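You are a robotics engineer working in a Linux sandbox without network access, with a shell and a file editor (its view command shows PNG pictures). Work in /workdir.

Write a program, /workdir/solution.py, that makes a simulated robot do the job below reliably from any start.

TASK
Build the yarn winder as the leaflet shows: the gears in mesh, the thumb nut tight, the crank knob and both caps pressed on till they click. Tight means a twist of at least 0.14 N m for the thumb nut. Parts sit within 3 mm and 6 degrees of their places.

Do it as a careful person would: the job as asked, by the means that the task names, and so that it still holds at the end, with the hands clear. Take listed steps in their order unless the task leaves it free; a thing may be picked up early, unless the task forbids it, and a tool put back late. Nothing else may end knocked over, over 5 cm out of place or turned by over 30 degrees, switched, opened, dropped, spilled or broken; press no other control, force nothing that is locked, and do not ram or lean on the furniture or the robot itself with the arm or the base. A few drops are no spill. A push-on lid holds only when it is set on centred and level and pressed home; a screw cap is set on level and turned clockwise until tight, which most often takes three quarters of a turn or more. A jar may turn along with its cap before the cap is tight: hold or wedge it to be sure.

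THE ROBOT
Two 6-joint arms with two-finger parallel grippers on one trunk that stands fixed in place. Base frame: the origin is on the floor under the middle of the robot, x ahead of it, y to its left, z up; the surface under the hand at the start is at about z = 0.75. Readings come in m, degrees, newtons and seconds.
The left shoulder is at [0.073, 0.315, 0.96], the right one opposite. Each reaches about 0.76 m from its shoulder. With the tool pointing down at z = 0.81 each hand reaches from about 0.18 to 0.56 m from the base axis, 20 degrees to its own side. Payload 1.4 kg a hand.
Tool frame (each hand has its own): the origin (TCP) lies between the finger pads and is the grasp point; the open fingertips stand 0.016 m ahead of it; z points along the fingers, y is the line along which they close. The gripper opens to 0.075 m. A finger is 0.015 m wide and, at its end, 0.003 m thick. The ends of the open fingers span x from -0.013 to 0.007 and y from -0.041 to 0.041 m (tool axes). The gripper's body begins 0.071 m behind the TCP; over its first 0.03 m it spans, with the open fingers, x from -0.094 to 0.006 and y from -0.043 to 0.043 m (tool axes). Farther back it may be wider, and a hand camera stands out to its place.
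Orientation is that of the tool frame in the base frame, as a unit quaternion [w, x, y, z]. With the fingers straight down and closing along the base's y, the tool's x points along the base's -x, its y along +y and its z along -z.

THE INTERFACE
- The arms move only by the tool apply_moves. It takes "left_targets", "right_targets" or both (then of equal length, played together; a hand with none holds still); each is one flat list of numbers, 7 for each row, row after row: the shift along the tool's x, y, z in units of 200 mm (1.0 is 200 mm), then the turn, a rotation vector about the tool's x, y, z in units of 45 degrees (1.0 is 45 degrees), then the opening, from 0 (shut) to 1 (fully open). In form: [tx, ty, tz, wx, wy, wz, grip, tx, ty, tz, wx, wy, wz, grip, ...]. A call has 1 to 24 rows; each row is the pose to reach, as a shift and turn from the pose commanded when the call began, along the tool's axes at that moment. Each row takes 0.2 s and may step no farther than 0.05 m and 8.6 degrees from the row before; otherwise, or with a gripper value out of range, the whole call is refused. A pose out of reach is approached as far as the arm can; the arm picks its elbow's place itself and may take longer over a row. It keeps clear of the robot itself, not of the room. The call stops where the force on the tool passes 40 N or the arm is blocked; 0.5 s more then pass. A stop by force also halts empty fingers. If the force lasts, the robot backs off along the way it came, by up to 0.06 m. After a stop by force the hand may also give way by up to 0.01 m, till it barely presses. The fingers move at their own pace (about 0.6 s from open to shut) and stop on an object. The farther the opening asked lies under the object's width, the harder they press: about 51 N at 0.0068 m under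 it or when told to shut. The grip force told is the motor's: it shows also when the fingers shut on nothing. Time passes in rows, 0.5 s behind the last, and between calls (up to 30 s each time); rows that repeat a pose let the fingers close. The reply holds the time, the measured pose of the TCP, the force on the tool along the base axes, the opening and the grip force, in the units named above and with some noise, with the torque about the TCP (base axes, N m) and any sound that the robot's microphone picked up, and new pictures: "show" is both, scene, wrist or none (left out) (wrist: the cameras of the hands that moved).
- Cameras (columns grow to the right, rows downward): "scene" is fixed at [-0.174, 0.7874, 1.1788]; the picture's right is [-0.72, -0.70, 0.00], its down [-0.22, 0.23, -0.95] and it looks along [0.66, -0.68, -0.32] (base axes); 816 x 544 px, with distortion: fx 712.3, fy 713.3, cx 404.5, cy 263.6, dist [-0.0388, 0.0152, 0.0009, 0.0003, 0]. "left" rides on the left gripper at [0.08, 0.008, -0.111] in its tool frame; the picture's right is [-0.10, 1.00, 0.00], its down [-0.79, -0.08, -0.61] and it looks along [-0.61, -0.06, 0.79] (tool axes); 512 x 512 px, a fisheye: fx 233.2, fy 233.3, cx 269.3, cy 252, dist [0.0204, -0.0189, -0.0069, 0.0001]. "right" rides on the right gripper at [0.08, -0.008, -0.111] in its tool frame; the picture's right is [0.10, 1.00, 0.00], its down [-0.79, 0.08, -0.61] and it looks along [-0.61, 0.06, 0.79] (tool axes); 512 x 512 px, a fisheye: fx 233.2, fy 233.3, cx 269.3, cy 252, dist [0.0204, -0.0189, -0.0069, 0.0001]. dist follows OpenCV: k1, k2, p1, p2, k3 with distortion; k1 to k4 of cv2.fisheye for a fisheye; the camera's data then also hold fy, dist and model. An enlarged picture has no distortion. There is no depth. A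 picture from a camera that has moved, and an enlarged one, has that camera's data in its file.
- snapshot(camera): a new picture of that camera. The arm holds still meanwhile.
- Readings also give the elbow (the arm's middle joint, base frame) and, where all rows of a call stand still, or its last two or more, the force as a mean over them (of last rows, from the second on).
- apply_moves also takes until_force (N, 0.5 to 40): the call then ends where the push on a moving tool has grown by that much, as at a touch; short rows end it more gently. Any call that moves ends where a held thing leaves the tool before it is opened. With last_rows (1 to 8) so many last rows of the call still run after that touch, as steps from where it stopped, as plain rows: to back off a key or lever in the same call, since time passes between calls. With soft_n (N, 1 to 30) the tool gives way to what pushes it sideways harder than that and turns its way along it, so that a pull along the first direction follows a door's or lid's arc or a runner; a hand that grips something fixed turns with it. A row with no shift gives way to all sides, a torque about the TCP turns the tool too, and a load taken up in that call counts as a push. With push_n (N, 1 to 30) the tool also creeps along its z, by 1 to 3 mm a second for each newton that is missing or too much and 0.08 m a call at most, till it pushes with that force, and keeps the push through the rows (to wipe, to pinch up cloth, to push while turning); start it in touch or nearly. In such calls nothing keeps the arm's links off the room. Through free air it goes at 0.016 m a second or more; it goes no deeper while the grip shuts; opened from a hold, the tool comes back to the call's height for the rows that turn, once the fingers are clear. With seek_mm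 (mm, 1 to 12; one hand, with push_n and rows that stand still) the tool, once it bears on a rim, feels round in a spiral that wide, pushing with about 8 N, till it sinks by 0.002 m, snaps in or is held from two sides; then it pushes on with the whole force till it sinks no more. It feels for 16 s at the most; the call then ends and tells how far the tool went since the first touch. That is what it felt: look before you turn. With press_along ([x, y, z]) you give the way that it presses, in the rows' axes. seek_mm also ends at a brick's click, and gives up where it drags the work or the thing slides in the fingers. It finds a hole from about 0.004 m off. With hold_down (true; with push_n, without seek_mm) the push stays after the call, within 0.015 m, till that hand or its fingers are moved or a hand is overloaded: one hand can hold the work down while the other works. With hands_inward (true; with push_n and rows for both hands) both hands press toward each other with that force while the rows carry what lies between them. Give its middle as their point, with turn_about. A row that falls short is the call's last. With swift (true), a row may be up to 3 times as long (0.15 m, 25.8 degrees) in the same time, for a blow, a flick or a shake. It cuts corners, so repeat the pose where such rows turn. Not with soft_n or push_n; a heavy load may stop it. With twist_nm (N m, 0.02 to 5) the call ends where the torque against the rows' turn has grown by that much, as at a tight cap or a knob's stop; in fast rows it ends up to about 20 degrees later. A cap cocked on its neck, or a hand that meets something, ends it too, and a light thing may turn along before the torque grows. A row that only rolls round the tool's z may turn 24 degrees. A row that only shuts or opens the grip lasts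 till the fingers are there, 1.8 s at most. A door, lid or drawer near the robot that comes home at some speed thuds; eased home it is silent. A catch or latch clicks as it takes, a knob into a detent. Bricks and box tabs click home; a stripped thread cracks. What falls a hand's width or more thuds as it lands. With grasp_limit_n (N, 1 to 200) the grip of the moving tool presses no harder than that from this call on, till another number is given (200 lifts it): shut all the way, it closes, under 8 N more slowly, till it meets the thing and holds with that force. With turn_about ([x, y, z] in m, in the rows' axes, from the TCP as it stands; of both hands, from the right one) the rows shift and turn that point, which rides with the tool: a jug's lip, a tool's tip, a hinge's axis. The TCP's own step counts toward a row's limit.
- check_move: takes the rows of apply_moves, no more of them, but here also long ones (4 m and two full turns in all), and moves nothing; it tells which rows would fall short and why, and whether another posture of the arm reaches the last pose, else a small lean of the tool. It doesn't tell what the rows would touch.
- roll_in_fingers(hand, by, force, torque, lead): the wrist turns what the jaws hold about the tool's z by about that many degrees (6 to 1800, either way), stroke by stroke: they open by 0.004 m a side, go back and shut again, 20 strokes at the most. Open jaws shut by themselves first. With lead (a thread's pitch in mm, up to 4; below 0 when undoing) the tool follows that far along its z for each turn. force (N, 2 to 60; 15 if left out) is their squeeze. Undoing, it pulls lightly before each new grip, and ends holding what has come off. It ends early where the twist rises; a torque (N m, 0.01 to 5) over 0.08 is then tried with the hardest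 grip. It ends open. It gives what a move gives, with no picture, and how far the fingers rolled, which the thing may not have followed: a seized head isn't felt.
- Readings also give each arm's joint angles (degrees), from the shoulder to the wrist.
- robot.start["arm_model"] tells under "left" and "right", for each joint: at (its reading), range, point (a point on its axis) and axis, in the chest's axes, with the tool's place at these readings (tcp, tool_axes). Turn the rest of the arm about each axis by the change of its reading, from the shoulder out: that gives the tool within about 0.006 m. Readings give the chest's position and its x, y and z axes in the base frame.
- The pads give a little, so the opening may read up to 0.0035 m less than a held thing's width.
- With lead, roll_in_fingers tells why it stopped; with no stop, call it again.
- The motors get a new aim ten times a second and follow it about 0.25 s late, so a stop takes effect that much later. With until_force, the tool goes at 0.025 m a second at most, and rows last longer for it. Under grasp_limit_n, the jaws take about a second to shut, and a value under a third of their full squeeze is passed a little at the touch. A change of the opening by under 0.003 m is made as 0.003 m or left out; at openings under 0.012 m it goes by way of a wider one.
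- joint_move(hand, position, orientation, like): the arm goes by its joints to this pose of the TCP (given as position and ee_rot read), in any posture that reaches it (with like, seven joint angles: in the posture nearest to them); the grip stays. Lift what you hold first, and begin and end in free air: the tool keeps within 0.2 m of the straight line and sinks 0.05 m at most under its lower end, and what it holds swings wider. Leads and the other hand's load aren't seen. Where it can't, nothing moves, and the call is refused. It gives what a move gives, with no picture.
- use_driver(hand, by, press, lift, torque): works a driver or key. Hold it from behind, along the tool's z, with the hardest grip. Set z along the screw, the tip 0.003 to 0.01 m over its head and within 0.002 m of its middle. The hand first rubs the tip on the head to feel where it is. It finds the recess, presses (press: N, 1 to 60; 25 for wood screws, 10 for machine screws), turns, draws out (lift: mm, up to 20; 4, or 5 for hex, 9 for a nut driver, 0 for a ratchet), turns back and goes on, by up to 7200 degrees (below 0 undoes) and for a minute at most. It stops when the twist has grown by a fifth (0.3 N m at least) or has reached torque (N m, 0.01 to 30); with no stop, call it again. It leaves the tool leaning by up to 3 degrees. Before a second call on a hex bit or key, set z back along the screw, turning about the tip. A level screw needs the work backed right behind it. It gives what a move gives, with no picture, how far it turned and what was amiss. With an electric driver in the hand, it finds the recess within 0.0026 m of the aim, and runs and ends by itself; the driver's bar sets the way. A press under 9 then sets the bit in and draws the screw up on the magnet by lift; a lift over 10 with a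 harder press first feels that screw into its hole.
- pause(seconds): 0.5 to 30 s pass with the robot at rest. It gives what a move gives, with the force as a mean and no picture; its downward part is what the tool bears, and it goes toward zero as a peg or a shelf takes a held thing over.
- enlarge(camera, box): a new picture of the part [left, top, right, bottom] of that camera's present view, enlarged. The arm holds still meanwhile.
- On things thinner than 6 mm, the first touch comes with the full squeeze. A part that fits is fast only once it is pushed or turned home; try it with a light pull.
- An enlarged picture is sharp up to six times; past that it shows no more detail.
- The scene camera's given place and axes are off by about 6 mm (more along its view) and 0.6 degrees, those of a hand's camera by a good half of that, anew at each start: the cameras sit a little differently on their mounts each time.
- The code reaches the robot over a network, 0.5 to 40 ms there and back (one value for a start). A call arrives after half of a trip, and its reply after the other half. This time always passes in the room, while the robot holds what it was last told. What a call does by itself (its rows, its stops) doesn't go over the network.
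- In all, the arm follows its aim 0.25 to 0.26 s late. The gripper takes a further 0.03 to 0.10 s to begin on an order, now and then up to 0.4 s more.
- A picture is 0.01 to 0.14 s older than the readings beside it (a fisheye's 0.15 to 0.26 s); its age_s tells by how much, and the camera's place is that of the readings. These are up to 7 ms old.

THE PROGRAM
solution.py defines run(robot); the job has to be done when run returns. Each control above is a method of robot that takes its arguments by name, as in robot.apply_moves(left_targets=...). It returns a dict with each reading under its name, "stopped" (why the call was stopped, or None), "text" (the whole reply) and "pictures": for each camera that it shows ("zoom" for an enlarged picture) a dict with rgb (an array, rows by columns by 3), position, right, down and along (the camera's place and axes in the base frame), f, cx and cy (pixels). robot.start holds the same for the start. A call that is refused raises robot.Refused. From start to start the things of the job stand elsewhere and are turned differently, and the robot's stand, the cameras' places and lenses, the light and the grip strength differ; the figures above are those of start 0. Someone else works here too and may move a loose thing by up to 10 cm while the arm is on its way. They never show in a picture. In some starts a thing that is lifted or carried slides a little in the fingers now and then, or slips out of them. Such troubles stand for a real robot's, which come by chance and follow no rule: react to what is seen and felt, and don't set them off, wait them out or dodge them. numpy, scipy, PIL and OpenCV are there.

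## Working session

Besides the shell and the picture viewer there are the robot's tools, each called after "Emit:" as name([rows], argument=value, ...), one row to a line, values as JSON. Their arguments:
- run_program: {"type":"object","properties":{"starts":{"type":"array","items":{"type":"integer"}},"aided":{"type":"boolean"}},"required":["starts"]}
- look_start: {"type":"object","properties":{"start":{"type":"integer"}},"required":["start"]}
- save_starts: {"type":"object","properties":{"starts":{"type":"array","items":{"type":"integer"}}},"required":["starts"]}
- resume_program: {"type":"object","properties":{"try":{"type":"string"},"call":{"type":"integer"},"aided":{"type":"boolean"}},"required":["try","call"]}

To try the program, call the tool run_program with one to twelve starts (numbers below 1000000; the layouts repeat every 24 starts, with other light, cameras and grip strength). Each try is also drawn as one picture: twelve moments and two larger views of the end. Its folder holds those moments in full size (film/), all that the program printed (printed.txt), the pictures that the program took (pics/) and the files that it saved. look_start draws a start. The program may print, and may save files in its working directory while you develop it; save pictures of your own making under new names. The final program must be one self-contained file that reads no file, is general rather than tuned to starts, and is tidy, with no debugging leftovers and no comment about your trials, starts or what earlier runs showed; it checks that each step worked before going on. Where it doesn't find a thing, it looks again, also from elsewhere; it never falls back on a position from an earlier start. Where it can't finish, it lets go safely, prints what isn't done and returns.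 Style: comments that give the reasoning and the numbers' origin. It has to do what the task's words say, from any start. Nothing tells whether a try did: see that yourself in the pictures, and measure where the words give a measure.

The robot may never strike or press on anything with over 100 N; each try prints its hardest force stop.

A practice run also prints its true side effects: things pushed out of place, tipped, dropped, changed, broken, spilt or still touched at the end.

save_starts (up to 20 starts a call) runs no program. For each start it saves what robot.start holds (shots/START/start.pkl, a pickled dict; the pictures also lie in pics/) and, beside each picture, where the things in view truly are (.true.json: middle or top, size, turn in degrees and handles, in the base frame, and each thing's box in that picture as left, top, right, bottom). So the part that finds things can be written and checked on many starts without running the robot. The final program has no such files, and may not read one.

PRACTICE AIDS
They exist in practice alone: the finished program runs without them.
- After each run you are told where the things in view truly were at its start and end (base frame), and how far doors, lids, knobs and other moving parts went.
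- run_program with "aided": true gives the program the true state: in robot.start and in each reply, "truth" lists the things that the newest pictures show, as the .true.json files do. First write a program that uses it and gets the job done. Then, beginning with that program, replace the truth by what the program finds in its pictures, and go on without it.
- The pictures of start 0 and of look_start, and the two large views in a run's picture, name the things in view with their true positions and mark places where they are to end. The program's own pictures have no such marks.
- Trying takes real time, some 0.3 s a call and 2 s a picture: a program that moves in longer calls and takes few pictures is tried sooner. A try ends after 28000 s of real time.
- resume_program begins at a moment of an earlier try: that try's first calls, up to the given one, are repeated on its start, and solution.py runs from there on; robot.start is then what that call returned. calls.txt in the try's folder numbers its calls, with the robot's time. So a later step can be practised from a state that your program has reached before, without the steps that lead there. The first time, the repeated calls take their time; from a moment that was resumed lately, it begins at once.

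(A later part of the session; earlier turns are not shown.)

```bash
cd /workdir && cat src/c1_shape.py src/c2_view.py
```

```text
# ---------------------------------------------------------------- solid models
# Models are written in millimetres and kept in metres.

def circle(r, z, n=48, at=(0, 0), phase=0):
    a = phase * DEG + np.arange(n) * 2 * np.pi / n
    return np.c_[at[0] + r * np.cos(a), at[1] + r * np.sin(a), np.full(n, float(z))]


def rectangle(a, b, z, at=(0, 0), corner=0):
    arc = np.linspace(0, 1, 7 if corner else 1)
    return np.array([(at[0] + sx * (a / 2 - corner) + corner * np.cos(t),
                      at[1] + sy * (b / 2 - corner) + corner * np.sin(t), z)
                     for k, (sx, sy) in enumerate([(1, 1), (-1, 1), (-1, -1), (1, -1)])
                     for t in (k + arc) * np.pi / 2])


class Shape:
    """A solid made of convex pieces, with sample points along every edge that a camera may see."""

    def __init__(self, step=None):
        self.step, self.rows, self.pieces, self.corners = step, [], [], []

    def edge(self, a, b, n1, n2, crease, tag):
        count = max(1, round(norm(b - a) / self.step))
        for s in (np.arange(count) + .5) / count:
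            self.rows.append(np.r_[(a + (b - a) * s) * MM, unit(b - a), n1, n2, crease, tag])

    def loft(self, rings, tag=0, creases=True):
        """Add the solid between rings of points that run anticlockwise and follow one another upward."""
        n = len(rings[0])
        up = unit(np.cross(rings[0][1] - rings[0][0], rings[0][2] - rings[0][1]))
        normals = [np.tile(-up, (n, 1))]
        for a, b in zip(rings, rings[1:]):
            sides = unit(np.cross(np.roll(a, -1, 0) - b, np.roll(b, -1, 0) - a))
            normals.append(sides)
            faces = np.r_[sides[::max(1, n // 16)], [up, -up]]
            self.corners.append(np.r_[a, b] * MM)
            self.pieces.append(np.c_[faces, (self.corners[-1] @ faces.T).max(0)])
        normals.append(np.tile(up, (n, 1)))
        for j, i in itertools.product(range(len(rings) if self.step else 0), range(n)):
            here, above, beside = normals[j][i], normals[j + 1][i], normals[j][i - 1]
            self.edge(rings[j][i], rings[j][(i + 1) % n], here, above, creases and here @ above < .6, tag)
            if j:
                self.edge(rings[j - 1][i], rings[j][i], here, beside, creases and here @ beside < .6, tag)
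        return self

    def lathe(self, profile, n=48, at=(0, 0), phase=0, **options):
        return self.loft([circle(r, z, n, at, phase) for r, z in profile], **options)

    def box(self, a, b, low, high, at=(0, 0), corner=0, **options):
        return self.loft([rectangle(a, b, z, at, corner) for z in (low, high)], **options)

    def hole(self, ring, facing=EZ, tag=0):
        """Add the rim of a hole in a face."""
        for a, b in zip(ring, np.roll(ring, -1, 0)):
            self.edge(a, b, facing, facing, True, tag)
        return self

    def done(self):
        rows = np.array(self.rows).reshape(-1, 14)
        self.points, self.along, self.n1, self.n2 = np.split(rows[:, :12], 4, axis=1)
        self.crease, self.tag = rows[:, 12] > 0, rows[:, 13].astype(int)
        self.planes = np.vstack(self.pieces).astype(np.float32)
        self.first = np.cumsum([0] + [len(p) for p in self.pieces[:-1]])
        self.hull = np.vstack(self.corners)
        self.low, self.high = self.hull.min(0), self.hull.max(0)
        self.middle = (self.low + self.high) / 2
        self.radius = norm(self.hull - self.middle).max()
        del self.rows
        return self

    def distance(self, X):
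        """Distance of points from the solid, below zero inside; near corners it comes out short."""
        beyond = X.astype(np.float32) @ self.planes[:, :3].T - self.planes[:, 3]
        return np.maximum.reduceat(beyond, self.first, axis=1).min(1)

    def crossed(self, X, eye, grow=-.15 * MM):
        """Whether the line of sight meets the solid before each point, and whether behind it."""
        closing = (eye - X).astype(np.float32) @ self.planes[:, :3].T
        room = self.planes[:, 3] + np.float32(grow) - X.astype(np.float32) @ self.planes[:, :3].T
        t = room / np.where(closing == 0, np.float32(1e-9), closing)
        enter = np.maximum.reduceat(np.where(closing < 0, t, -9), self.first, axis=1)
        leave = np.minimum.reduceat(np.where(closing >= 0, t, 9), self.first, axis=1)
        through = enter < leave
        return (through & (leave > 0) & (enter < 1)).any(1), (through & (enter < 0)).any(1)

    def seen(self, eye):
        """The edge samples that show from eye, and which of them are on the outline."""
        front1, front2 = (((eye - self.points) * n).sum(1) > 0 for n in (self.n1, self.n2))
        rim = front1 != front2
        index = np.flatnonzero(rim | (front1 & self.crease))
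        hidden, backed = self.crossed(self.points[index], eye)
        return index[~hidden], (rim[index] & ~backed)[~hidden]
# ---------------------------------------------------------------- pictures

class View:
    """A picture with its lens. told is the camera's pose as reported, pose the calibrated one."""

    def __init__(self, picture):
        self.rgb = picture['rgb']
        self.size = np.array(self.rgb.shape[1::-1])
        self.f = np.array([picture['f'], picture.get('fy', picture['f'])])
        self.centre = np.array([picture['cx'], picture['cy']]) - .5  # pixel middles are whole numbers
        self.fisheye = picture['dist'] if picture.get('model') == 'fisheye' else None
        axes = np.array([picture['right'], picture['down'], picture['along']]).T
        self.told = self.pose = rigid(pose(axes, picture['position']))
        self.own = []  # (shape, pose in the camera) of what rides with the camera
        self.prepare()

    def prepare(self):
        r, g, b = np.moveaxis(cv2.GaussianBlur(self.rgb.astype(np.float32), (0, 0), .7), 2, 0)
        self.colour = np.dstack([(r + g + b) / 3, 2 * (r - g), 2 * (b - g)])
        self.fields = {}

    def bent(self, angle):
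        k, a2 = self.fisheye, angle ** 2
        return 1 + a2 * (k[0] + a2 * (k[1] + a2 * (k[2] + a2 * k[3])))

    def pixel(self, X):
        """Pixels of points given in the camera's frame."""
        if self.fisheye is None:
            return X[..., :2] / np.maximum(X[..., 2:], 1e-4) * self.f + self.centre
        angle = np.minimum(np.arctan2(norm(X[..., :2]), X[..., 2]), 1.25)
        return unit(X[..., :2]) * (angle * self.bent(angle))[..., None] * self.f + self.centre

    def inside(self, u, margin=2):
        ok = ((u > margin) & (u < self.size - 1 - margin)).all(-1)
        # The fisheye's picture is a disc; it darkens from about 245 pixels out.
        return ok if self.fisheye is None else ok & (norm(u - self.centre) < 245 - margin)

    def sample(self, image, u):
        grid = u.reshape(len(u), -1, 2).astype(np.float32)
        values = cv2.remap(image, grid, None, cv2.INTER_LINEAR, borderMode=cv2.BORDER_REPLICATE)
        return values.reshape(u.shape[:-1] + image.shape[2:])

    def hidden(self, X, others, grow=.6 * MM):
        """Which points (camera frame) lie behind the own hand or other things (shape, true pose)."""
        hidden = np.zeros(len(X), bool)
        rays, to_camera = unit(X), inv(self.pose)
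        for shape, T in self.own + [(shape, to_camera @ T) for shape, T in others]:
            middle = apply(T, shape.middle)
            near = ~hidden & (norm(np.cross(rays, middle)) < shape.radius + grow)
            if near.any():
                back = inv(T)
                hidden[near] = shape.crossed(apply(back, X[near]), back[:3, 3], grow)[0]
        return hidden

    def profiles(self, image, u, normal, steps):
        """The image along each normal, averaged over three pixels sideways."""
        line = u[:, None] + steps[:, None] * normal[:, None]
        side = (normal[:, ::-1] * [1, -1])[:, None]
        return sum(self.sample(image, line + k * side) for k in (-1, 0, 1)) / 3

    def find_edges(self, u, normal, reach, grey=1.):
        """Offset (pixels) and contrast of the likeliest colour edge along each normal."""
        step = max(.5, reach / 12)
        steps = np.arange(-round(reach / step) - 2, round(reach / step) + 3) * step
        colour = self.profiles(self.colour, u, normal, steps)
        colour *= np.float32([grey, 1, 1]) / (colour[..., 0].mean(1) + 12)[:, None, None]
        slope = norm(colour[:, 2:] - colour[:, :-2])
        before, here, after = slope[:, :-2], slope[:, 1:-1], slope[:, 2:]
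        score = ((here >= after) & (here > before)) * np.sqrt(here) * np.exp(-.8 * (steps[2:-2] / reach) ** 2)
        best = np.arange(len(u)), score.argmax(1)
        a, b, c = before[best], here[best], after[best]
        offset = steps[2:-2][best[1]] + step * np.clip(.5 * (a - c) / np.minimum(a - 2 * b + c, -1e-9), -1, 1)
        return offset, b * (score[best] > 0)

    def find_outline(self, u, normal, reach, field):
        """The same for an outline: where the thing's own colour (field) falls off going outward.
        Shading and shadows make stronger edges nearby that would mislead a plain search."""
        step = max(.5, reach / 12)
        steps = np.arange(-round(reach / step) - 2, round(reach / step) + 3) * step
        like = self.profiles(field, u, normal, steps)
        fall = (like[:, :-4] - like[:, 4:]).clip(0)
        best = np.arange(len(u)), (fall * np.exp(-.5 * (steps[2:-2] / reach) ** 2)).argmax(1)
        offset = steps[2:-2][best[1]]
        finer, contrast = self.find_edges(u + offset[:, None] * normal, normal, max(1., step), grey=.3)
        return offset + finer * (contrast > 0), fall[best]


class Edges:
    """The edges of a model that show in a picture: their pixels u and outward normals."""

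    def __init__(self, view, shape, T, others=()):
        local = inv(view.pose) @ T
        index, outline = shape.seen(inv(local)[:3, 3])
        X = apply(local, shape.points[index])
        u = view.pixel(X)
        lens = np.stack([view.pixel(X + 1e-5 * axis) - u for axis in np.eye(3)], -1) / 1e-5
        along = turned_by(lens, shape.along[index] @ local[:3, :3].T)
        keep = view.inside(u) & (X[:, 2] > .01) & (norm(along) > .2 * view.f[0] / norm(X))
        keep[keep] = ~view.hidden(X[keep], others)
        self.index, self.outline, X, self.u, lens, along = (a[keep] for a in (index, outline, X, u, lens, along))
        self.view, self.shape, self.own = view, shape, self.outline & (shape.tag[self.index] == 0)
        self.normal = unit(along)[:, ::-1] * [1, -1]
        outward = turned_by(lens, (shape.n1 + shape.n2)[self.index] @ local[:3, :3].T)
        self.normal[(self.normal * outward).sum(1) < 0] *= -1
        # Pixels along the normal for a small twist of the camera, and for one of the thing.
        push = np.einsum('ni,nij->nj', self.normal, lens)
        self.by_camera = -np.c_[push, np.cross(X, push)]
        push = push @ local[:3, :3]
        self.by_thing = np.c_[push, np.cross(shape.points[self.index], push)]
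        self.scale = norm(push)  # pixels per metre

    def rate(self, poses, colour, gap, most):
        """How well these edges suit the picture at each of many poses, and how many were tried. The
        picture is probed gap metres to both sides: the colours should differ, the inner be the thing's."""
        view = self.view
        pick = np.flatnonzero(self.outline | (np.arange(len(self.u)) % 2 == 0))
        pick = pick[np.linspace(0, len(pick) - 1, min(most, len(pick))).astype(int)]
        u = view.pixel(apply((inv(view.pose) @ poses).astype(np.float32), np.float32(self.shape.points[self.index[pick]])))
        step = self.normal[pick] * np.maximum(1, gap * self.scale[pick, None])
        (inner, like), (outer, unlike) = ((view.sample(view.colour, v), view.sample(likeness(view, colour), v)) for v in (u - step, u + step))
        contrast = ramp(norm(inner - outer) / (inner[..., 0] + outer[..., 0] + 24), .01, .07)
        return (np.where(self.own[pick], like - unlike + .3 * like, 0) + .6 * contrast).sum(1), len(pick)


class Match(Edges):
    """A model's edges, each matched with an edge of the picture within reach (m)."""

    def __init__(self, view, shape, T, reach, others=(), field=None):
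        super().__init__(view, shape, T, others)
        self.offset = self.contrast = self.weight = self.expected = np.zeros(len(self.u))
        self.spread = 1.
        if len(self.u):
            self.search(view, reach, field)

    def search(self, view, reach, field):
        pixels, own = float(np.clip(reach * np.median(self.scale), 2, 60)), self.own
        self.offset, self.contrast = view.find_edges(self.u, self.normal, pixels)
        if field is not None and own.any():
            offset, fall = view.find_outline(self.u[own], self.normal[own], pixels, field)
            # Against a ground of the same colour only the plain edge is left.
            plain = (fall < .12) & (reach < 2.6 * MM)
            self.offset[own] = np.where(plain, self.offset[own], offset)
            self.contrast[own] = np.where(plain, self.contrast[own], fall * .3)
        # Inner edges only count once the outline has brought the model close.
        usable = self.outline.copy() if reach > 2.6 * MM else ~self.crowded()
        self.expected = usable * np.where(self.outline, 1, .5)
        self.spread = max(.3, pixels / 5)
        self.weight = (self.expected * (self.contrast > .015) * np.minimum(self.contrast / .1, 1)
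                       / (1 + (self.offset / self.spread) ** 2) ** 2)

    def crowded(self):
        """Edges with a parallel one under 3.5 pixels away: in the picture the two blur into one."""
        u, normal = self.u.astype(np.float32), self.normal.astype(np.float32)
        side = normal[:, ::-1] * np.float32([1, -1])
        across = abs(normal @ u.T - (normal * u).sum(1)[:, None])
        along = abs(side @ u.T - (side * u).sum(1)[:, None])
        near = along < (3 + .6 * self.shape.step * MM * self.scale)[:, None]
        return (near & (across > .7) & (across < 3.5) & (across > along / 2) & (abs(normal @ normal.T) > .8)).any(1)

    def equations(self, J):
        """Normal equations of the robust least squares step. Neighbouring samples share their
        errors, so one sample counts as if it were good to four times the search's spread."""
        weight = self.weight / (4 * self.spread) ** 2
        return J.T @ (J * weight[:, None]), J.T @ (weight * self.offset)


class Model:
    """Shapes that move as one. Each member is (shape, its pose in the model, colour, what hides it
    within the model)."""

    def __init__(self, shape, colour, blinds=(), members=()):
        self.members, self.middle = [(shape, pose(), colour, blinds), *members], shape.middle

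    def shown(self, T, views, others):
        """Each member in each view: view, shape, its pose in the model, colour, what may hide it."""
        return [(view, shape, local, colour, [*others, *((bulk, T @ S) for bulk, S in blinds)])
                for view in views for shape, local, colour, blinds in self.members]

    def narrow_down(self, T, views, spread, others=(), frame=None):
        """Try many poses around T, then ever closer around the best of them. spread tells how far T
        may be off: three shifts and three turns, in the given frame or about the model's middle.
        Returns the best pose and its rating, about 1.5 if it suits well."""
        frame = T @ pose(p=self.middle) if frame is None else frame
        edges = [(Edges(view, shape, T @ local, blinds), local, colour)
                 for view, shape, local, colour, blinds in self.shown(T, views, others)]
        edges = [entry for entry in edges if len(entry[0].u) > 8]
        if not edges:
            return T, 0.
        random, best = np.random.default_rng(0), np.zeros((12, 6))
        for scale in (1.1, .5, .25, .12):
            draws = np.r_[best, np.repeat(best, 40, 0) + scale * random.standard_normal((480, 6))]
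            poses = frame @ twist(draws * spread) @ inv(frame) @ T
            gap = np.clip(.6 * scale * max(spread[:3]), .3 * MM, 4 * MM)
            totals, tried = zip(*(found.rate(poses @ local, colour, gap, max(50, 200 // len(edges)))
                                  for found, local, colour in edges))
            rating = sum(totals) / (sum(tried) + 10)
            order = np.argsort(.008 * (draws ** 2).sum(1) - rating)[:12]
            best = draws[order]
        return rigid(poses[order[0]]), rating[order[0]]

    def refine(self, T, views, spread, others=(), frame=None, prior=None):
        """Pull a pose that is nearly right onto the edges in the views, by least squares."""
        prior = T if prior is None else prior
        frame = prior @ pose(p=self.middle) if frame is None else frame
        link, stiffness = inv(prior) @ frame, spread ** -2
        for reach in np.array([1.5, 1.5, 1, 1, .7]) * MM:
            H, b = np.diag(stiffness), -stiffness * untwist(inv(frame) @ T @ link)
            for view, shape, local, colour, blinds in self.shown(T, views, others):
                match = Match(view, shape, T @ local, reach, blinds, likeness(view, colour))
                dH, db = match.equations(match.by_thing @ adjoint(inv(local) @ link))
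                H, b = H + dH, b + db
            T = rigid(T @ link @ twist(np.linalg.solve(H, b)) @ inv(link))
        return T

    def agreement(self, T, views, others=()):
        """The share of the visible edges that lie on an edge in the pictures."""
        found, expected = 0, 3
        for view, shape, local, _, blinds in self.shown(T, views, others):
            match = Match(view, shape, T @ local, 1 * MM, blinds)
            close = np.exp(-.5 * (match.offset / np.maximum(.7, .25 * MM * match.scale)) ** 2)
            found += (match.expected * close * ramp(match.contrast, .012, .04)).sum()
            expected += match.expected.sum()
        return found / expected

    def fit(self, T, views, spread, others=(), frame=None):
        """The pose near T that suits the views best, and its agreement with them."""
        close = self.narrow_down(T, views, spread, others, frame)[0]
        T = self.refine(close, views, spread, others, frame, T)
        return T, self.agreement(T, views, others)


def within(shift, turn):
    """A spread from millimetres and degrees, each one number or three."""
    return np.r_[np.ones(3) * shift * MM, np.ones(3) * turn * DEG]
```

```bash
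cd /workdir && cat src/f1_survey.py src/f2_find.py
```

```text
# ---------------------------------------------------------------- colours

def ramp(value, low, high):
    return np.clip((value - low) / (high - low), 0, 1).astype(np.float32)


def table_colour(view):
    """Median red, green and blue of the bare table in a fisheye picture."""
    X = apply(inv(view.pose), grid((.25, .6), (-.6, .6), .01, TABLE).reshape(-1, 3))
    u = view.pixel(X)
    keep = view.inside(u, 30)
    keep[keep] = ~view.hidden(X[keep], ())
    rgb = view.sample(view.rgb, u[keep]).astype(float)
    pale = (rgb[:, 2] > .72 * rgb[:, 0]) & (rgb.mean(1) > .6 * np.percentile(rgb.mean(1), 90))
    return np.median(rgb[pale], 0)


def likeness(view, colour):
    """How well each pixel suits a material, from 0 to 1. Tints are taken against the table's
    grey, which removes the cast of the lamp and of the camera."""
    if colour not in view.fields:
        rgb = cv2.GaussianBlur(view.rgb.astype(np.float32), (0, 0), .7) * np.float32(view.white.mean() / view.white)
        grey = rgb.mean(2)
        red, blue = (2 * (rgb[..., k] - rgb[..., 1]) / (grey + 4) for k in (0, 2))
        view.fields[colour] = np.ascontiguousarray(MATERIALS[colour](red, blue, grey / np.percentile(grey[grey > 15], 75)))
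    return view.fields[colour]


MATERIALS = {
    'wood': lambda r, b, g: ramp(r - b, .15, .6),
    'beech': lambda r, b, g: ramp(r, .38, .55) * ramp(-b, .2, .4) * ramp(r, 1.3, 1.),
    'board': lambda r, b, g: ramp(r - b, .35, .6) * ramp(r, .56, .42),
    'red': lambda r, b, g: ramp(r, 1.1, 1.9),
    'yellow': lambda r, b, g: ramp(-b, .85, 1.35) * ramp(r, 1.4, .9),
    'blue': lambda r, b, g: ramp(b, .25, .9),
    'teal': lambda r, b, g: ramp(-r, .2, .8) * ramp(b, .7, .3),
    'black': lambda r, b, g: ramp(np.hypot(r, b), .5, .25) * ramp(g, .68, .42),
    'white': lambda r, b, g: ramp(np.hypot(r, b), .42, .22) * ramp(g, .4, .6),
}


# ---------------------------------------------------------------- base, boards and calibration

def grid(xs, ys, step, z):
    x, y = np.meshgrid(np.arange(*xs, step), np.arange(*ys, step), indexing='ij')
    return np.dstack([x, y, np.full_like(x, z)])


def overlay(views, points, image_of, others=()):
    """What the views show at each point of a grid, and how much each view counts there."""
    values, weights = [], []
    for view in views:
        X = apply(inv(view.pose), points.reshape(-1, 3))
        u = view.pixel(X)
        clear = view.inside(u, 12)
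        clear[clear] = ~view.hidden(X[clear], others, 3 * MM)
        values.append(view.sample(image_of(view), u.reshape(points.shape[:2] + (2,))))
        weights.append((clear * (.25 / norm(X)) ** 2).reshape(points.shape[:2]))
    return np.array(values), np.array(weights)


def find_slab(views, colour, bulk, side=0):
    """The best place for a rectangle of that colour in a plan of the table made from the views."""
    step, size, height = 4 * MM, 2 * bulk.high[:2], bulk.corners[0][:, 2].max()
    points = grid((.14, .8), (-.66, .66), step, TABLE + height)
    like, weight = overlay(views, points, lambda view: likeness(view, colour))
    plan = (((like - .4) * weight).sum(0) / (weight.sum(0) + .2)).astype(np.float32)
    offsets = grid((-44 * step, 44.5 * step), (-44 * step, 44.5 * step), step, 0)
    best = (-np.inf, None)
    for yaw in np.arange(0, 180, 3) * DEG:
        beyond = (abs(offsets @ about(EZ, yaw))[..., :2] - size / 2).max(-1)
        score = cv2.filter2D(plan, -1, ramp(beyond, step, -step), borderType=cv2.BORDER_CONSTANT)
        score[side * points[..., 1] < 0] = -np.inf
        place = np.unravel_index(score.argmax(), score.shape)
        if score[place] > best[0]:
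            best = score[place], spin(yaw, points[place] - height * EZ)
    return best[1], best[0] * step ** 2 / np.prod(size)


class Fixture:
    """Something wooden that lies flat on the table."""

    def __init__(self, shape, bulk, T):
        self.shape, self.bulk, self.pose = shape, bulk, T


def adjust(shots, fixtures, reaches):
    """Fit the arms' calibrations and the fixtures' places together to the edges in the pictures.

    shots holds (calibration, views taken from one pose). What the arm model cannot explain, about
    0.4 mm and 0.1 degrees, is left free for each pose. Each round searches one of the reaches (mm)."""
    arms = list({id(cal): cal for cal, _ in shots}.values())
    n = len(Calibration.SPREAD)
    first_fixture, first_shot = n * len(arms), n * len(arms) + 3 * len(fixtures)
    spread = np.r_[np.tile(Calibration.SPREAD, len(arms)), np.tile([.05, .05, .3], len(fixtures)),
                   np.tile([.4 * MM] * 3 + [.1 * DEG] * 3, len(shots))]
    rest = np.zeros((len(shots), 6))
    for reach in np.multiply(reaches, MM):
        H = np.diag(spread ** -2)
        b = -np.r_[np.ravel([cal.x for cal in arms]), np.zeros(3 * len(fixtures)), rest.ravel()] / spread ** 2
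        found = expected = 0
        for k, (cal, views) in enumerate(shots):
            poses = cal.camera(views[0].told, cal.x + np.r_[np.zeros((1, n)), np.eye(n) * 1e-5])
            by_arm = untwist(inv(poses[0]) @ poses[1:]).T / 1e-5
            for view, (f, fixture) in itertools.product(views, enumerate(fixtures)):
                view.pose = poses[0] @ twist(rest[k])
                others = [(other.shape, other.pose) for other in fixtures[:f]]
                match = Match(view, fixture.shape, fixture.pose, reach, others, likeness(view, 'wood'))
                columns = np.r_[n * arms.index(cal) + np.arange(n), first_fixture + 3 * f + np.arange(3),
                                first_shot + 6 * k + np.arange(6)]
                dH, db = match.equations(np.c_[match.by_camera @ by_arm, match.by_thing[:, [0, 1, 5]], match.by_camera])
                H[np.ix_(columns, columns)] += dH
                b[columns] += db
                found += (match.expected * (abs(match.offset) < 1) * (match.contrast > .03)).sum()
                expected += match.expected.sum()
        step = np.linalg.solve(H, b)
        for cal, change in zip(arms, step[:first_fixture].reshape(-1, n)):
            cal.x = cal.x + change
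        for fixture, (x, y, yaw) in zip(fixtures, step[first_fixture:first_shot].reshape(-1, 3)):
            fixture.pose = fixture.pose @ spin(yaw, (x, y, 0))
        rest += step[first_shot:].reshape(-1, 6)
    for (cal, views), left in zip(shots, rest):
        for view in views:
            view.pose = cal.camera(view.told) @ twist(left)
    return found / max(expected, 1)


def calibrate_arm(arm, views):
    """Calibrate one arm on the base and on the board at its side, and return these two."""
    def fittings_seen(T):  # the outline fits either way round, the axles and slots do not
        matches = [Match(view, BASE, T, 2 * MM) for view in views]
        return sum(m.contrast.clip(0, .15) @ ((BASE.tag[m.index] > 0) & (abs(m.offset) < 1.5)) for m in matches)

    base = Fixture(BASE, BASE_BULK, find_slab(views, 'beech', BASE_BULK)[0])
    board = Fixture(BOARD, BOARD_BULK, find_slab(views, 'board', BOARD_BULK, arm.side)[0])
    shots = [(arm.cal, [view]) for view in views]
    arm.cal.x = 0 * arm.cal.x
    adjust(shots, [base, board], (25, 18, 12, 8, 5))
    first, tries = (arm.cal.x, base.pose, board.pose), []
    for shift in (0, -9 * MM, 9 * MM):  # a wooden part at the base's end can pass for that end
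        arm.cal.x, base.pose, board.pose = first
        base.pose = base.pose @ pose(p=shift * EX)
        adjust(shots, [base, board], (6, 4, 3))
        base.pose = max((base.pose, base.pose @ spin(np.pi)), key=fittings_seen)
        tries.append((adjust(shots, [base, board], (2.5, 2, 1.5, 1)), arm.cal.x, base.pose, board.pose))
    say(' calibration', [round(float(t[0]), 2) for t in tries])  #DBG
    _, arm.cal.x, base.pose, board.pose = max(tries, key=lambda entry: entry[0])
    return base, board


def calibrate(arms, views):
    """Calibrate both arms. Returns the base and the boards, and the share of their edges that fit."""
    (base, left), (same, right) = map(calibrate_arm, arms, views)
    # So far each arm has a frame of its own: move the second one's onto the first one's.
    move, cal = base.pose @ inv(same.pose), arms[1].cal
    foot = pose(p=cal.chain.foot)
    cal.x[12:18] = untwist(inv(foot) @ move @ foot @ twist(cal.x[12:18]))
    right.pose = move @ right.pose
    shots = [(arm.cal, [view]) for arm, own in zip(arms, views) for view in own]
    return [base, left, right], adjust(shots, [base, left, right], (5, 3, 2, 2, 1.5, 1.5, 1, 1))
# ---------------------------------------------------------------- finding the leaflet and the parts

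def find_leaflet(views):
    """The leaflet stands where its print looks the same from all sides."""
    step = 6 * MM
    sheet = grid((-.12, .06), (-.55, .55), step, 0)[..., [2, 1, 0]]

    def sameness(T):
        grey, weight = overlay(views, apply(T @ SHEET_AT, sheet), lambda view: view.colour[..., 0])
        detail = np.array([np.tanh(8 * (1 - g / (cv2.blur(g, (7, 7)) + 1))) for g in grey]) * (weight > 0)
        pairs = (detail.sum(0) ** 2 - (detail ** 2).sum(0)) / ((weight > 0).sum(0) + 2) ** 2
        along = np.convolve(pairs.sum(0), np.hanning(100) ** .3, 'same')
        return along.max(), T @ pose(p=sheet[0, along.argmax()] * EY)

    T = max((sameness(pose(p=(x, 0, TABLE))) for x in np.arange(.52, .86, .008)), key=lambda found: found[0])[1]
    T = Model(SHEET, 'white').fit(T @ SHEET_AT, views, within((4, 20, .5), (.1, .3, 2)), frame=T)[0] @ inv(SHEET_AT)
    return spin(yaw_of(T), (*T[:2, 3], TABLE))


def ground(points, fixtures):
    """Height of the bare surface under each point."""
    z = np.full(points.shape[:-1], TABLE - 1 * MM)  # the models' rounded edges put the table 1 mm lower
    for fixture in fixtures:
        over = (abs(apply(inv(fixture.pose), points)[..., :2]) < fixture.bulk.high[:2]).all(-1)
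        z[over] = np.maximum(z[over], TABLE + fixture.bulk.corners[0][:, 2].max() - 1 * MM)
    return z


class Plan:
    """The table from straight above, put together from many views."""
    STEP = 2.5 * MM

    def __init__(self, views, fixtures, blinds):
        def balanced(view):
            rgb = view.rgb * np.float32(view.white.mean() / view.white)
            grey = rgb.mean(2)
            return rgb * np.float32(200 / np.percentile(grey[grey > 15], 75))

        self.points = grid((.15, .8), (-.7, .7), self.STEP, 0)
        self.points[..., 2] = ground(self.points, fixtures) + 7 * MM  # inside even the flattest part
        rgb, weight = overlay(views, self.points, balanced, blinds)
        weight = weight[..., None] ** 2
        self.rgb = (((rgb * weight).sum(0) + .4) / (weight.sum(0) + .002)).astype(np.float32)
        self.known, self.white, self.fields = weight.sum(0)[..., 0] > .01, np.ones(3), {}

    def around(self, image, radius):
        """For each cell, the image at 16 points on a circle round it."""
        return np.array([np.roll(image, np.round(step).astype(int), (0, 1)) for step in circle(radius / self.STEP, 0, 16)[:, :2]])

    def spots(self, part, taken, count=3):
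        """The likeliest places for a part: blobs of its colour and size, or circles of its radius."""
        like = likeness(self, part.colour) * self.known
        core = cv2.GaussianBlur(like, (0, 0), .35 * part.shape.radius / self.STEP)
        outside = np.sort(self.around(like, part.shape.radius + 6 * MM), 0)[-4]
        score = core - outside
        if part.colour == 'white':  # on the pale table only the rim shows
            inner, outer = (self.around(self.rgb, part.shape.high[1] + side * self.STEP) for side in (-1, 1))
            score += 2 * core * np.sort(ramp(norm(inner - outer), 4, 30), 0)[:10].mean(0)
        for shape, T in taken:
            X = apply(inv(T), self.points)
            score[(abs(X - shape.middle) < (shape.high - shape.low) / 2 + [0, 0, 10 * MM]).all(-1)] = -1
        for _ in range(count):
            spot = self.points[np.unravel_index(score.argmax(), score.shape)]
            if score.max() > .1:
                yield spot
            score[norm(self.points - spot) < part.shape.radius + 5 * MM] = -1


def resting(part, turn, spot):
    """The pose of a part that is turned so, with its middle over the spot and its lowest point on it."""
    offsets = (part.shape.hull - part.shape.middle) @ turn.T
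    return pose(turn, spot - offsets[:, 2].min() * EZ) @ pose(p=-part.shape.middle)


def fit_spin(part, T, views, spread, others=(), frame=None):
    """Fit a part whose turn about its own axis is not known: its teeth or flats, then its pin."""
    repeat = part.pitch if part is LARGE else part.period
    starts = np.arange(-repeat / 2, repeat / 2 - 1e-6, part.pitch / 2) if part.pitch else [0]
    fits = [part.model.fit(T @ spin(angle), views, spread, others, frame) for angle in starts]
    T, share = max(fits, key=lambda found: found[1])
    if part is LARGE:
        T = max(T @ spin(np.arange(36) * part.pitch), key=lambda S: pin_seen(S, views, others))
    return T, share


def pin_seen(T, views, others):
    """Evidence for the large gear's pin: its edges, and steel where the red disc would show."""
    total = 0
    for view in views:
        edges = Edges(view, PIN_SHAPE, T, [*others, (HUB, T)])
        if len(edges.u) > 4:
            total += edges.rate(T[None], 'red', .4 * MM, 60)[0][0] / 30
        local, points = inv(view.pose) @ T, np.array([(*PIN, z) for z in range(11, 24)]) * MM
        eye = inv(local)[:3, 3]
        on_disc = norm((eye + (points - eye) * (eye[2] - 10 * MM) / (eye[2] - points[:, 2:]))[:, :2]) < 41 * MM
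        X = apply(local, points)
        clear = on_disc & view.inside(view.pixel(X)) & ~view.hidden(X, [*others, (HUB, T)])
        total += (clear * (.8 - view.sample(likeness(view, 'red'), view.pixel(X)))).sum() / 5
    return total


def agreement_each(model, T, views, others):
    """Mean agreement with pictures from different poses, which the arm's error shifts a little."""
    return np.mean([model.fit(T, [view], within(1, .3), others)[1] for view in views])


def mouth_seen(part, T, views):
    """A cap looks much the same either way up, but for the mouth of its bore, which is less than
    half as bright as the face. Below zero if the pictures speak against the pose."""
    evidence = 0
    for view in views if part in (AXLE_CAP, CONE_CAP) else ():
        local = inv(view.pose) @ T
        facing = unit(inv(local)[:3, 3] - part.shape.middle)[2]
        rings = (apply(local, circle(r * MM, part.height * (facing > 0), 16)) for r in (2, 6.5))
        inner, outer = (np.median(view.sample(view.colour[..., 0], view.pixel(ring))) for ring in rings)
        evidence -= np.clip(4 * facing, -1, 1) * (abs(facing) > .15) * np.clip(.78 - inner / outer, -.15, .15)
    return min(evidence, 0)


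def recognise(part, spot, views, fixtures, others):
    """Try every way for a part to rest near a spot. Returns the best pose and its agreement."""
    size, ways = part.shape.radius, []
    for turn, rare in part.attitudes:
        outline = (part.shape.hull - part.shape.middle) @ turn.T
        levels = ground(spot + 1.15 * outline, fixtures)
        ways += [(turn, level, rare, 1) for level in np.unique(levels)]
        if np.ptp(levels):  # it may lean on a board's edge
            downhill = unit((levels.mean() - levels) @ outline * [1, 1, 0])
            slope = min(np.ptp(levels) / (1.25 * (outline @ downhill).max()), .65)
            ways.append((about(np.cross(EZ, downhill), slope) @ turn, levels.min(), rare + .02, 4))
    tries = []
    for turn, level, rare, doubt in ways:
        T = resting(part, turn, np.r_[spot[:2], level])
        spread = within((2 + 100 * size,) * 2 + (1,), (doubt * .03 / size,) * 2 + (10,))
        found, rating = part.model.narrow_down(T, views, spread, others, pose(p=apply(T, part.shape.middle)))
        tries.append((rating - rare + mouth_seen(part, found, views) / 2, rare, found))
    results = []
    for rating, rare, T in sorted(tries, key=lambda entry: -entry[0])[:4]:
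        T = fit_spin(part, T, views, within(1, .04 / size), others)[0]
        share = agreement_each(part.model, T, views, others)
        say('    ', part.name, T[:3, 2], rating, share, mouth_seen(part, T, views))  #DBG
        results.append((share - rare + mouth_seen(part, T, views), T, share))
    return max(results, key=lambda entry: entry[0])[1:]


def find_holder(views, board):
    """The guides' holder is fixed to a corner of the cone board, which looks the same turned round."""
    return max((board.pose @ spin(turn) @ HOLDER_AT for turn in (0, np.pi)),
               key=lambda T: Model(HOLDER, 'beech').agreement(T, views))
```

```bash
cd /workdir && cat src/g_arm.py src/h_plan.py
```

```text
# ---------------------------------------------------------------- moving an arm

# Each joint is a spring between its aim and its reading, with dry friction. Both were measured
# by comparing aims, readings and the reported forces.
STIFFNESS = np.array([80, 80, 80, 10, 10, 10])            # N m per radian
FRICTION = np.array([.15, .35, .2, .35, .25, .2]) * DEG  # how far each joint trails its aim
SWING = np.array([.45, 0, 0, 0, -.4, .3]) * DEG  # takes up the play of the joints that a vertical move leaves idle


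def clearances(balls, obstacles):
    """For each set of balls: the least gap to the table and to each obstacle, up to 30 mm."""
    centres, radii = balls[..., :3].astype(np.float32), balls[..., 3].astype(np.float32)
    low, high = (centres - radii[..., None]).min((0, 1)), (centres + radii[..., None]).max((0, 1))
    gaps = [(centres[..., 2] - radii).min(1) - TABLE]
    for shape, T in obstacles:
        corners = apply(T, shape.hull)
        if np.maximum(low - corners.max(0), corners.min(0) - high).max() < .03:
            X = apply(inv(T).astype(np.float32), centres)
            near = (abs(X - shape.middle) - (shape.high - shape.middle)).max(-1) - radii < .03
            gap = np.full(radii.shape, .03)
            gap[near] = shape.distance(X[near]) - radii[near]
            gaps.append(gap.min(1))
    return np.minimum(gaps, .03).T


def placed_balls(T, balls):
    X = apply(T, balls[:, :3])
    return np.concatenate([X, np.broadcast_to(balls[:, 3:], X.shape[:-1] + (1,))], -1)


def backed_off(tools, distance):
    """The tool raised in the plane of its fingers, so that they slide along what lies between them."""
    y = tools[..., :3, 1]
    return shifted(tools, np.asarray(distance)[..., None] * unit(EZ - y[..., 2:] * y))


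def paced(aims, start, step=.035):
    """Evenly spaced poses along the aims, at most step metres and 6.5 degrees apart."""
    aims = np.concatenate([[start], aims])
    moves = untwist(inv(aims[:-1]) @ aims[1:])
    lengths = np.maximum(norm(moves[:, :3]) / step, norm(moves[:, 3:]) / (6.5 * DEG)) + 1e-6
    ends = np.cumsum(lengths)
    marks = np.linspace(0, ends[-1], int(ends[-1]) + 2)[1:]
    return [blend(aims[k], aims[k + 1], 1 - (ends[k] - mark) / lengths[k]) for mark, k in zip(marks, np.searchsorted(ends, marks))]


class Arm:
    """One arm. read and aim are poses as the motors count them; all others are true poses."""

    def __init__(self, robot, name):
        self.robot, self.name, self.side = robot, name, 1 if name == 'left' else -1
        self.clicked = False
        self.note(robot.start)
        self.aim, self.grip = self.read, 1.
        told = View(robot.start['pictures'][name]).told
        self.cal = Calibration(Chain(robot.start, name), inv(self.read) @ told)
        self.white = np.ones(3)
        self.part = self.hold = self.width = None  # what it holds, its pose in the tool's frame, its width there
        self.astray = False

    def note(self, reply):
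        w, x, y, z = reply[self.name + '_ee_rot']
        self.read = pose(Rotation.from_quat([x, y, z, w]).as_matrix(), reply[self.name + '_position'])
        self.opening = reply[self.name + '_opening']
        self.clicked |= 'snap' in reply['text'] or 'click' in reply['text']
        self.reply = reply

    @property
    def angles(self):
        return self.cal.chain.solve(self.read)

    @property
    def tool(self):
        return self.cal.tool(self.angles)

    @property
    def held(self):
        return self.tool @ self.hold

    def motors(self, T):
        return self.cal.chain.tool(self.cal.solve(T)[0])

    def balls(self, angles, opening):
        """Balls that fill the hand and the forearm at each set of joint angles."""
        places, axes = self.cal.joints(angles)
        wrist = places[:, 4:5] + axes[:, 4:5] * np.array([0, .03, .055])[:, None]
        forearm = places[:, 3:4] + (places[:, 2:3] - places[:, 3:4]) * np.linspace(0, 1, 7)[:, None]
        links = np.concatenate([wrist, forearm], 1)
        return np.concatenate([placed_balls(self.cal.tool(angles), hand_balls(opening)),
                               np.dstack([links, np.full(links.shape[:2], .045)])], 1)

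    def play(self, aims):
        """Send the aims as rows."""
        for first in range(0, len(aims), 24):
            chunk = np.array(aims[first:first + 24])
            rows = np.c_[untwist(inv(self.aim) @ chunk) / np.repeat([.2, 45 * DEG], 3), np.full(len(chunk), self.grip)]
            self.note(self.robot.apply_moves(**{self.name + '_targets': rows.ravel().tolist()}))
            if self.reply['stopped']:
                self.aim, self.astray = self.read, True
                raise Trouble('the %s arm stopped: %s' % (self.name, self.reply['stopped']))
            self.aim = chunk[-1]
            if self.part and self.opening < self.width / 2:
                raise Trouble('the %s has slipped out' % self.part.name)

    def follow(self, aims, step=.02, rest=1):
        """Go through the aims in rows of at most step metres and 7 degrees, then rest a few rows."""
        self.play(paced(aims, self.aim, step) + [aims[-1]] * rest)

    def rejoin(self):
        """After a stop the commanded pose is known only roughly; a move by the joints sets it anew."""
        x, y, z, w = Rotation.from_matrix(self.aim[:3, :3]).as_quat()
        self.note(self.robot.joint_move(hand=self.name, position=self.aim[:3, 3].tolist(), orientation=[w, x, y, z],
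                                        like=self.reply[self.name + '_joint angles']))
        self.astray = False

    def glide(self, T, **options):
        """A short straight move. Friction stops each joint a little early, so the aim goes that much further."""
        goal = self.cal.solve(T)[0]
        lead = FRICTION * np.clip((goal - self.angles) / (.08 * DEG), -1, 1)
        self.follow([self.cal.chain.tool(goal + lead)], **options)

    def descend(self, T, height, point=None, force=0., step=.012):
        """Come straight down on T from that height. Each joint arrives from the same side every
        time, so friction and play leave the same error every time, and a second try can allow for it."""
        top, over, end = self.cal.solve(backed_off(T, [height, height - 3 * MM, 0]))[0]
        lead = FRICTION * np.where(SWING, np.sign(SWING), np.sign(end - over))
        aims = self.cal.chain.tool(np.array([top - lead - SWING, over + lead, end + lead]))
        rows = paced(aims[:1], self.aim, step) + [aims[0]] + paced(aims[1:], aims[0], .004) + [aims[2]]
        if force:
            rows += paced([self.cal.chain.tool(end + lead + self.load(end, point, force))], aims[2], .003)
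        self.play(rows + rows[-1:])

    def arrive(self, T, within, height=12 * MM):
        goal = T
        for _ in range(4):
            self.descend(goal, height)
            off = (self.tool - T)[:3, 3]
            if norm(off) < within:
                break
            goal = shifted(goal, -.8 * off.clip(-3 * MM, 3 * MM))
        return norm(off)

    def load(self, angles, point, force):
        """How far the aim has to lead each joint for the tool to press straight down through point."""
        places, axes = self.cal.joints(angles)
        return -force * np.cross(axes, point - places)[:, 2] / STIFFNESS

    def press(self, tools, point, force):
        """Go through one pose or several, pressing down with that force."""
        angles = self.cal.solve(np.reshape(tools, (-1, 4, 4)))[0]
        self.follow([self.cal.chain.tool(a + self.load(a, point, force)) for a in angles], .008, rest=2)

    def set_grip(self, opening):
        self.grip = float(np.clip(opening / GRIP_MAX, 0, 1))
        self.play([self.aim] * 4)

    def view(self, picture):
        view = View(picture)
        view.pose, view.white = self.cal.camera(view.told), self.white
        view.own = [(shape, inv(self.cal.eye)) for shape in (PALM, fingers(self.opening))]
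        return view

    def snapshot(self):
        self.wide = self.view(self.robot.snapshot(camera=self.name)['pictures'][self.name])
        return self.wide

    def enlarge(self, points):
        """An enlarged picture that takes in the points, if they are in the camera's field."""
        u = self.wide.pixel(apply(inv(self.tool @ self.cal.eye), points))
        middle, half = (u.min(0) + u.max(0)) / 2, np.clip(np.ptp(u, axis=0).max() / 2 + 6, 43, 130)
        box = np.clip(middle, half, 511 - half) + half * np.array([[-1], [1]])
        return self.view(self.robot.enlarge(camera=self.name, box=[int(v) for v in box.ravel()])['pictures']['zoom'])

    def measure_eye(self):
        """Find where the camera sits relative to the fingers, from a picture of them."""
        view = self.enlarge(apply(self.tool, np.array([(0, -40, 16), (0, 40, 16), (0, 0, -40)]) * MM))
        view.own = []
        guess = self.cal.mount @ twist(self.cal.x[18:])
        T, _ = Model(fingers(self.opening, 2), 'black').fit(view.pose @ inv(guess), [view], within(2, .25), frame=view.pose)
        self.cal.eye = inv(T) @ view.pose

    def travel(self, goal, obstacles):
        """Go up, across and down to a pose in free air. The way is kept as low as the obstacles
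        allow, so that a part which slips out does not fall far."""
        def vertical(T, top):
            rises = np.linspace(0, top - T[2, 3], int((top - T[2, 3]) / .015) + 2)
            angles = self.cal.solve(shifted(T, np.outer(rises, EZ)))[0]
            return self.cal.chain.within_limits(angles)

        ways = []
        for extra in np.arange(0, .25, .02):
            top = max(self.tool[2, 3], goal[2, 3]) + extra
            up, down = vertical(self.tool, top), vertical(goal, top)[::-1]
            count = int(abs(up[-1] - down[0]) @ [.6, .6, .5, .3, .25, .13] / .015) + 2
            way = np.r_[up, np.linspace(up[-1], down[0], count), down]
            balls = self.balls(way, max(self.opening, self.grip * GRIP_MAX))
            if self.part:
                balls = np.concatenate([balls, placed_balls(self.cal.tool(way) @ self.hold, self.part.balls)], 1)
            gaps = clearances(balls, obstacles).min(1)
            if gaps.min() > min(gaps[0] - 2 * MM, gaps[-1] - 2 * MM, 6 * MM):
                ways.append((((1 - gaps / .025).clip(0) ** 2).sum() + 25 * extra, extra, way))
                if ways[-1][0] < 25 * (extra + .02):
                    break
        if not ways:
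            raise Trouble('no clear way for the %s arm' % self.name)
        self.play(paced(self.cal.chain.tool(min(ways, key=lambda way: way[:2])[2]), self.aim) + [self.motors(goal)] * 2)
# ---------------------------------------------------------------- choosing how to hold a part

JAW_ROOM = 10 * MM  # how much wider than a part the fingers open around it
HOVER = 35 * MM     # how far above a grasp the hand stops to look
REGRASP = 2.5       # the cost of setting a part down and taking it again, as much as one cramped pose


def pose_costs(arm, tools, opening, obstacles, rise):
    """How awkward each pose of the tool is; infinite if it is out of reach or touches something.
    The pose that lies higher by rise has to be in reach as well."""
    costs = np.full(tools.shape[:-2], np.inf)
    chain, flat, tools = arm.cal.chain, costs.reshape(-1), tools.reshape(-1, 4, 4)
    index = np.flatnonzero((tools[:, 2, 2] < .3) & (abs(tools[:, 2, 1]) < .72) & (chain.slack(chain.solve(tools)) > -12 * DEG))
    if len(index):
        angles, slack = arm.cal.solve(tools[index])
        slack = np.minimum(slack, arm.cal.solve(shifted(tools[index], rise * EZ))[1])
        index, angles, slack = (a[slack > 1 * DEG] for a in (index, angles, slack))
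    if len(index):
        gaps = clearances(arm.balls(angles, opening), obstacles)
        cost = (2 * (1 - slack / (14 * DEG)).clip(0) ** 2 + 2 * ((1 - gaps / (8 * MM)).clip(0) ** 2).sum(1)
                + 2 * (1 + tools[index, 2, 2]) + 2 * abs(tools[index, 2, 1]) + .1 * (angles[:, 4:] ** 2).sum(1))
        flat[index] = np.where(gaps.min(1) > .7 * MM, cost, np.inf)
    return costs


class Stop:
    """A pose in which a part may rest, with the cost of every hold there by arm, grip, lean and heading.
    The part may be set down turned about its axis by each of its spins; tolls tells what that adds."""

    def __init__(self, part, T, arms, obstacles, tolls=0., rise=HOVER, to_go=np.inf):
        self.part, self.pose, self.obstacles, self.rise = part, T, obstacles, rise
        self.tolls = tolls + 0 * part.spins
        self.to_go = to_go  # the cost of the rest of the way from here
        self.costs = np.array([[pose_costs(arm, T @ holds, width + JAW_ROOM, obstacles, rise)
                                for holds, width in zip(part.holds, part.widths)] for arm in arms])

    def putting(self):
        """For every hold, the cost of setting the part down here and going on from there."""
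        return np.min([np.roll(self.costs, -k, -1) + toll for k, toll in enumerate(self.tolls)], 0) + self.to_go

    def offer(self, arm):
        """The same for the hold that an arm really has, and the pose in which to set the part down."""
        poses = self.pose @ spin(self.part.spins)
        costs = pose_costs(arm, poses @ inv(arm.hold), arm.width + JAW_ROOM, self.obstacles, self.rise) + self.tolls
        return costs.min() + self.to_go, poses[costs.argmin()]


def own_costs(part):
    """For every hold, the cost of the hand coming close to the part anywhere but at its pads."""
    costs = []
    for holds, width in zip(part.holds, part.widths):
        balls = placed_balls(holds.reshape(-1, 4, 4), hand_balls(width + JAW_ROOM))
        gaps = clearances(balls, [(part.bulk, pose())])[:, 1].reshape(holds.shape[:2])
        costs.append(np.where(gaps > .7 * MM, 3 * (1 - gaps / (4 * MM)).clip(0) ** 2, np.inf))
    return np.array(costs)


def free_spots(part, fixtures, obstacles):
    """A few roomy, level spots across the near side of the table. The table surely reaches from one
    board to the other, so they lie within the outline round all the fixtures."""
    points = grid((.2, .6), (-.55, .55), .01, 0).reshape(-1, 3)
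    outline = cv2.convexHull(np.float32([apply(f.pose, f.bulk.corners[0])[:, :2] for f in fixtures]).reshape(-1, 2))
    points[:, 2] = ground(points, fixtures)
    even = np.ptp(ground(points[:, None] + circle(part.shape.radius + 4 * MM, 0, 16), fixtures), axis=1) == 0
    points = points[even & [cv2.pointPolygonTest(outline, (x, y), True) > .01 for x, y, _ in points]]
    room = np.min([shape.distance(apply(inv(T), points + 8 * MM * EZ)) for shape, T in obstacles if shape is not BOARD_BULK], 0)
    room -= part.shape.radius
    points, room = points[room > 8 * MM], room[room > 8 * MM]
    worth = np.minimum(room, .05) - .4 * norm(points[:, :2] - np.array([(.38, y) for y in (.26, .1, 0, -.1, -.26)])[:, None])
    return points[np.unique(worth.argmax(1))] if len(points) else []


def spare_stops(part, arms, fixtures, obstacles):
    """Every way to set a part down on a free spot. On its side it may roll, which costs extra."""
    return [Stop(part, resting(part, turn, spot), arms, obstacles, .7 * (turn[2, 2] < .5))
            for spot in free_spots(part, fixtures, obstacles) for turn in part.rests]


def route(part, start, seat, find_spares):
    """The cost of the whole way to the seat for every first hold, and the stops that may be used."""
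    own, stops = own_costs(part), [seat]
    holding = own + seat.putting()
    if (start.costs + holding).min() > 2 * REGRASP:
        stops += find_spares()
        for _ in range(3):
            for stop in stops[1:]:
                stop.to_go = REGRASP + (stop.costs + holding).min()
            holding = own + np.min([stop.putting() for stop in stops], 0)
    return start.costs + holding, stops
```

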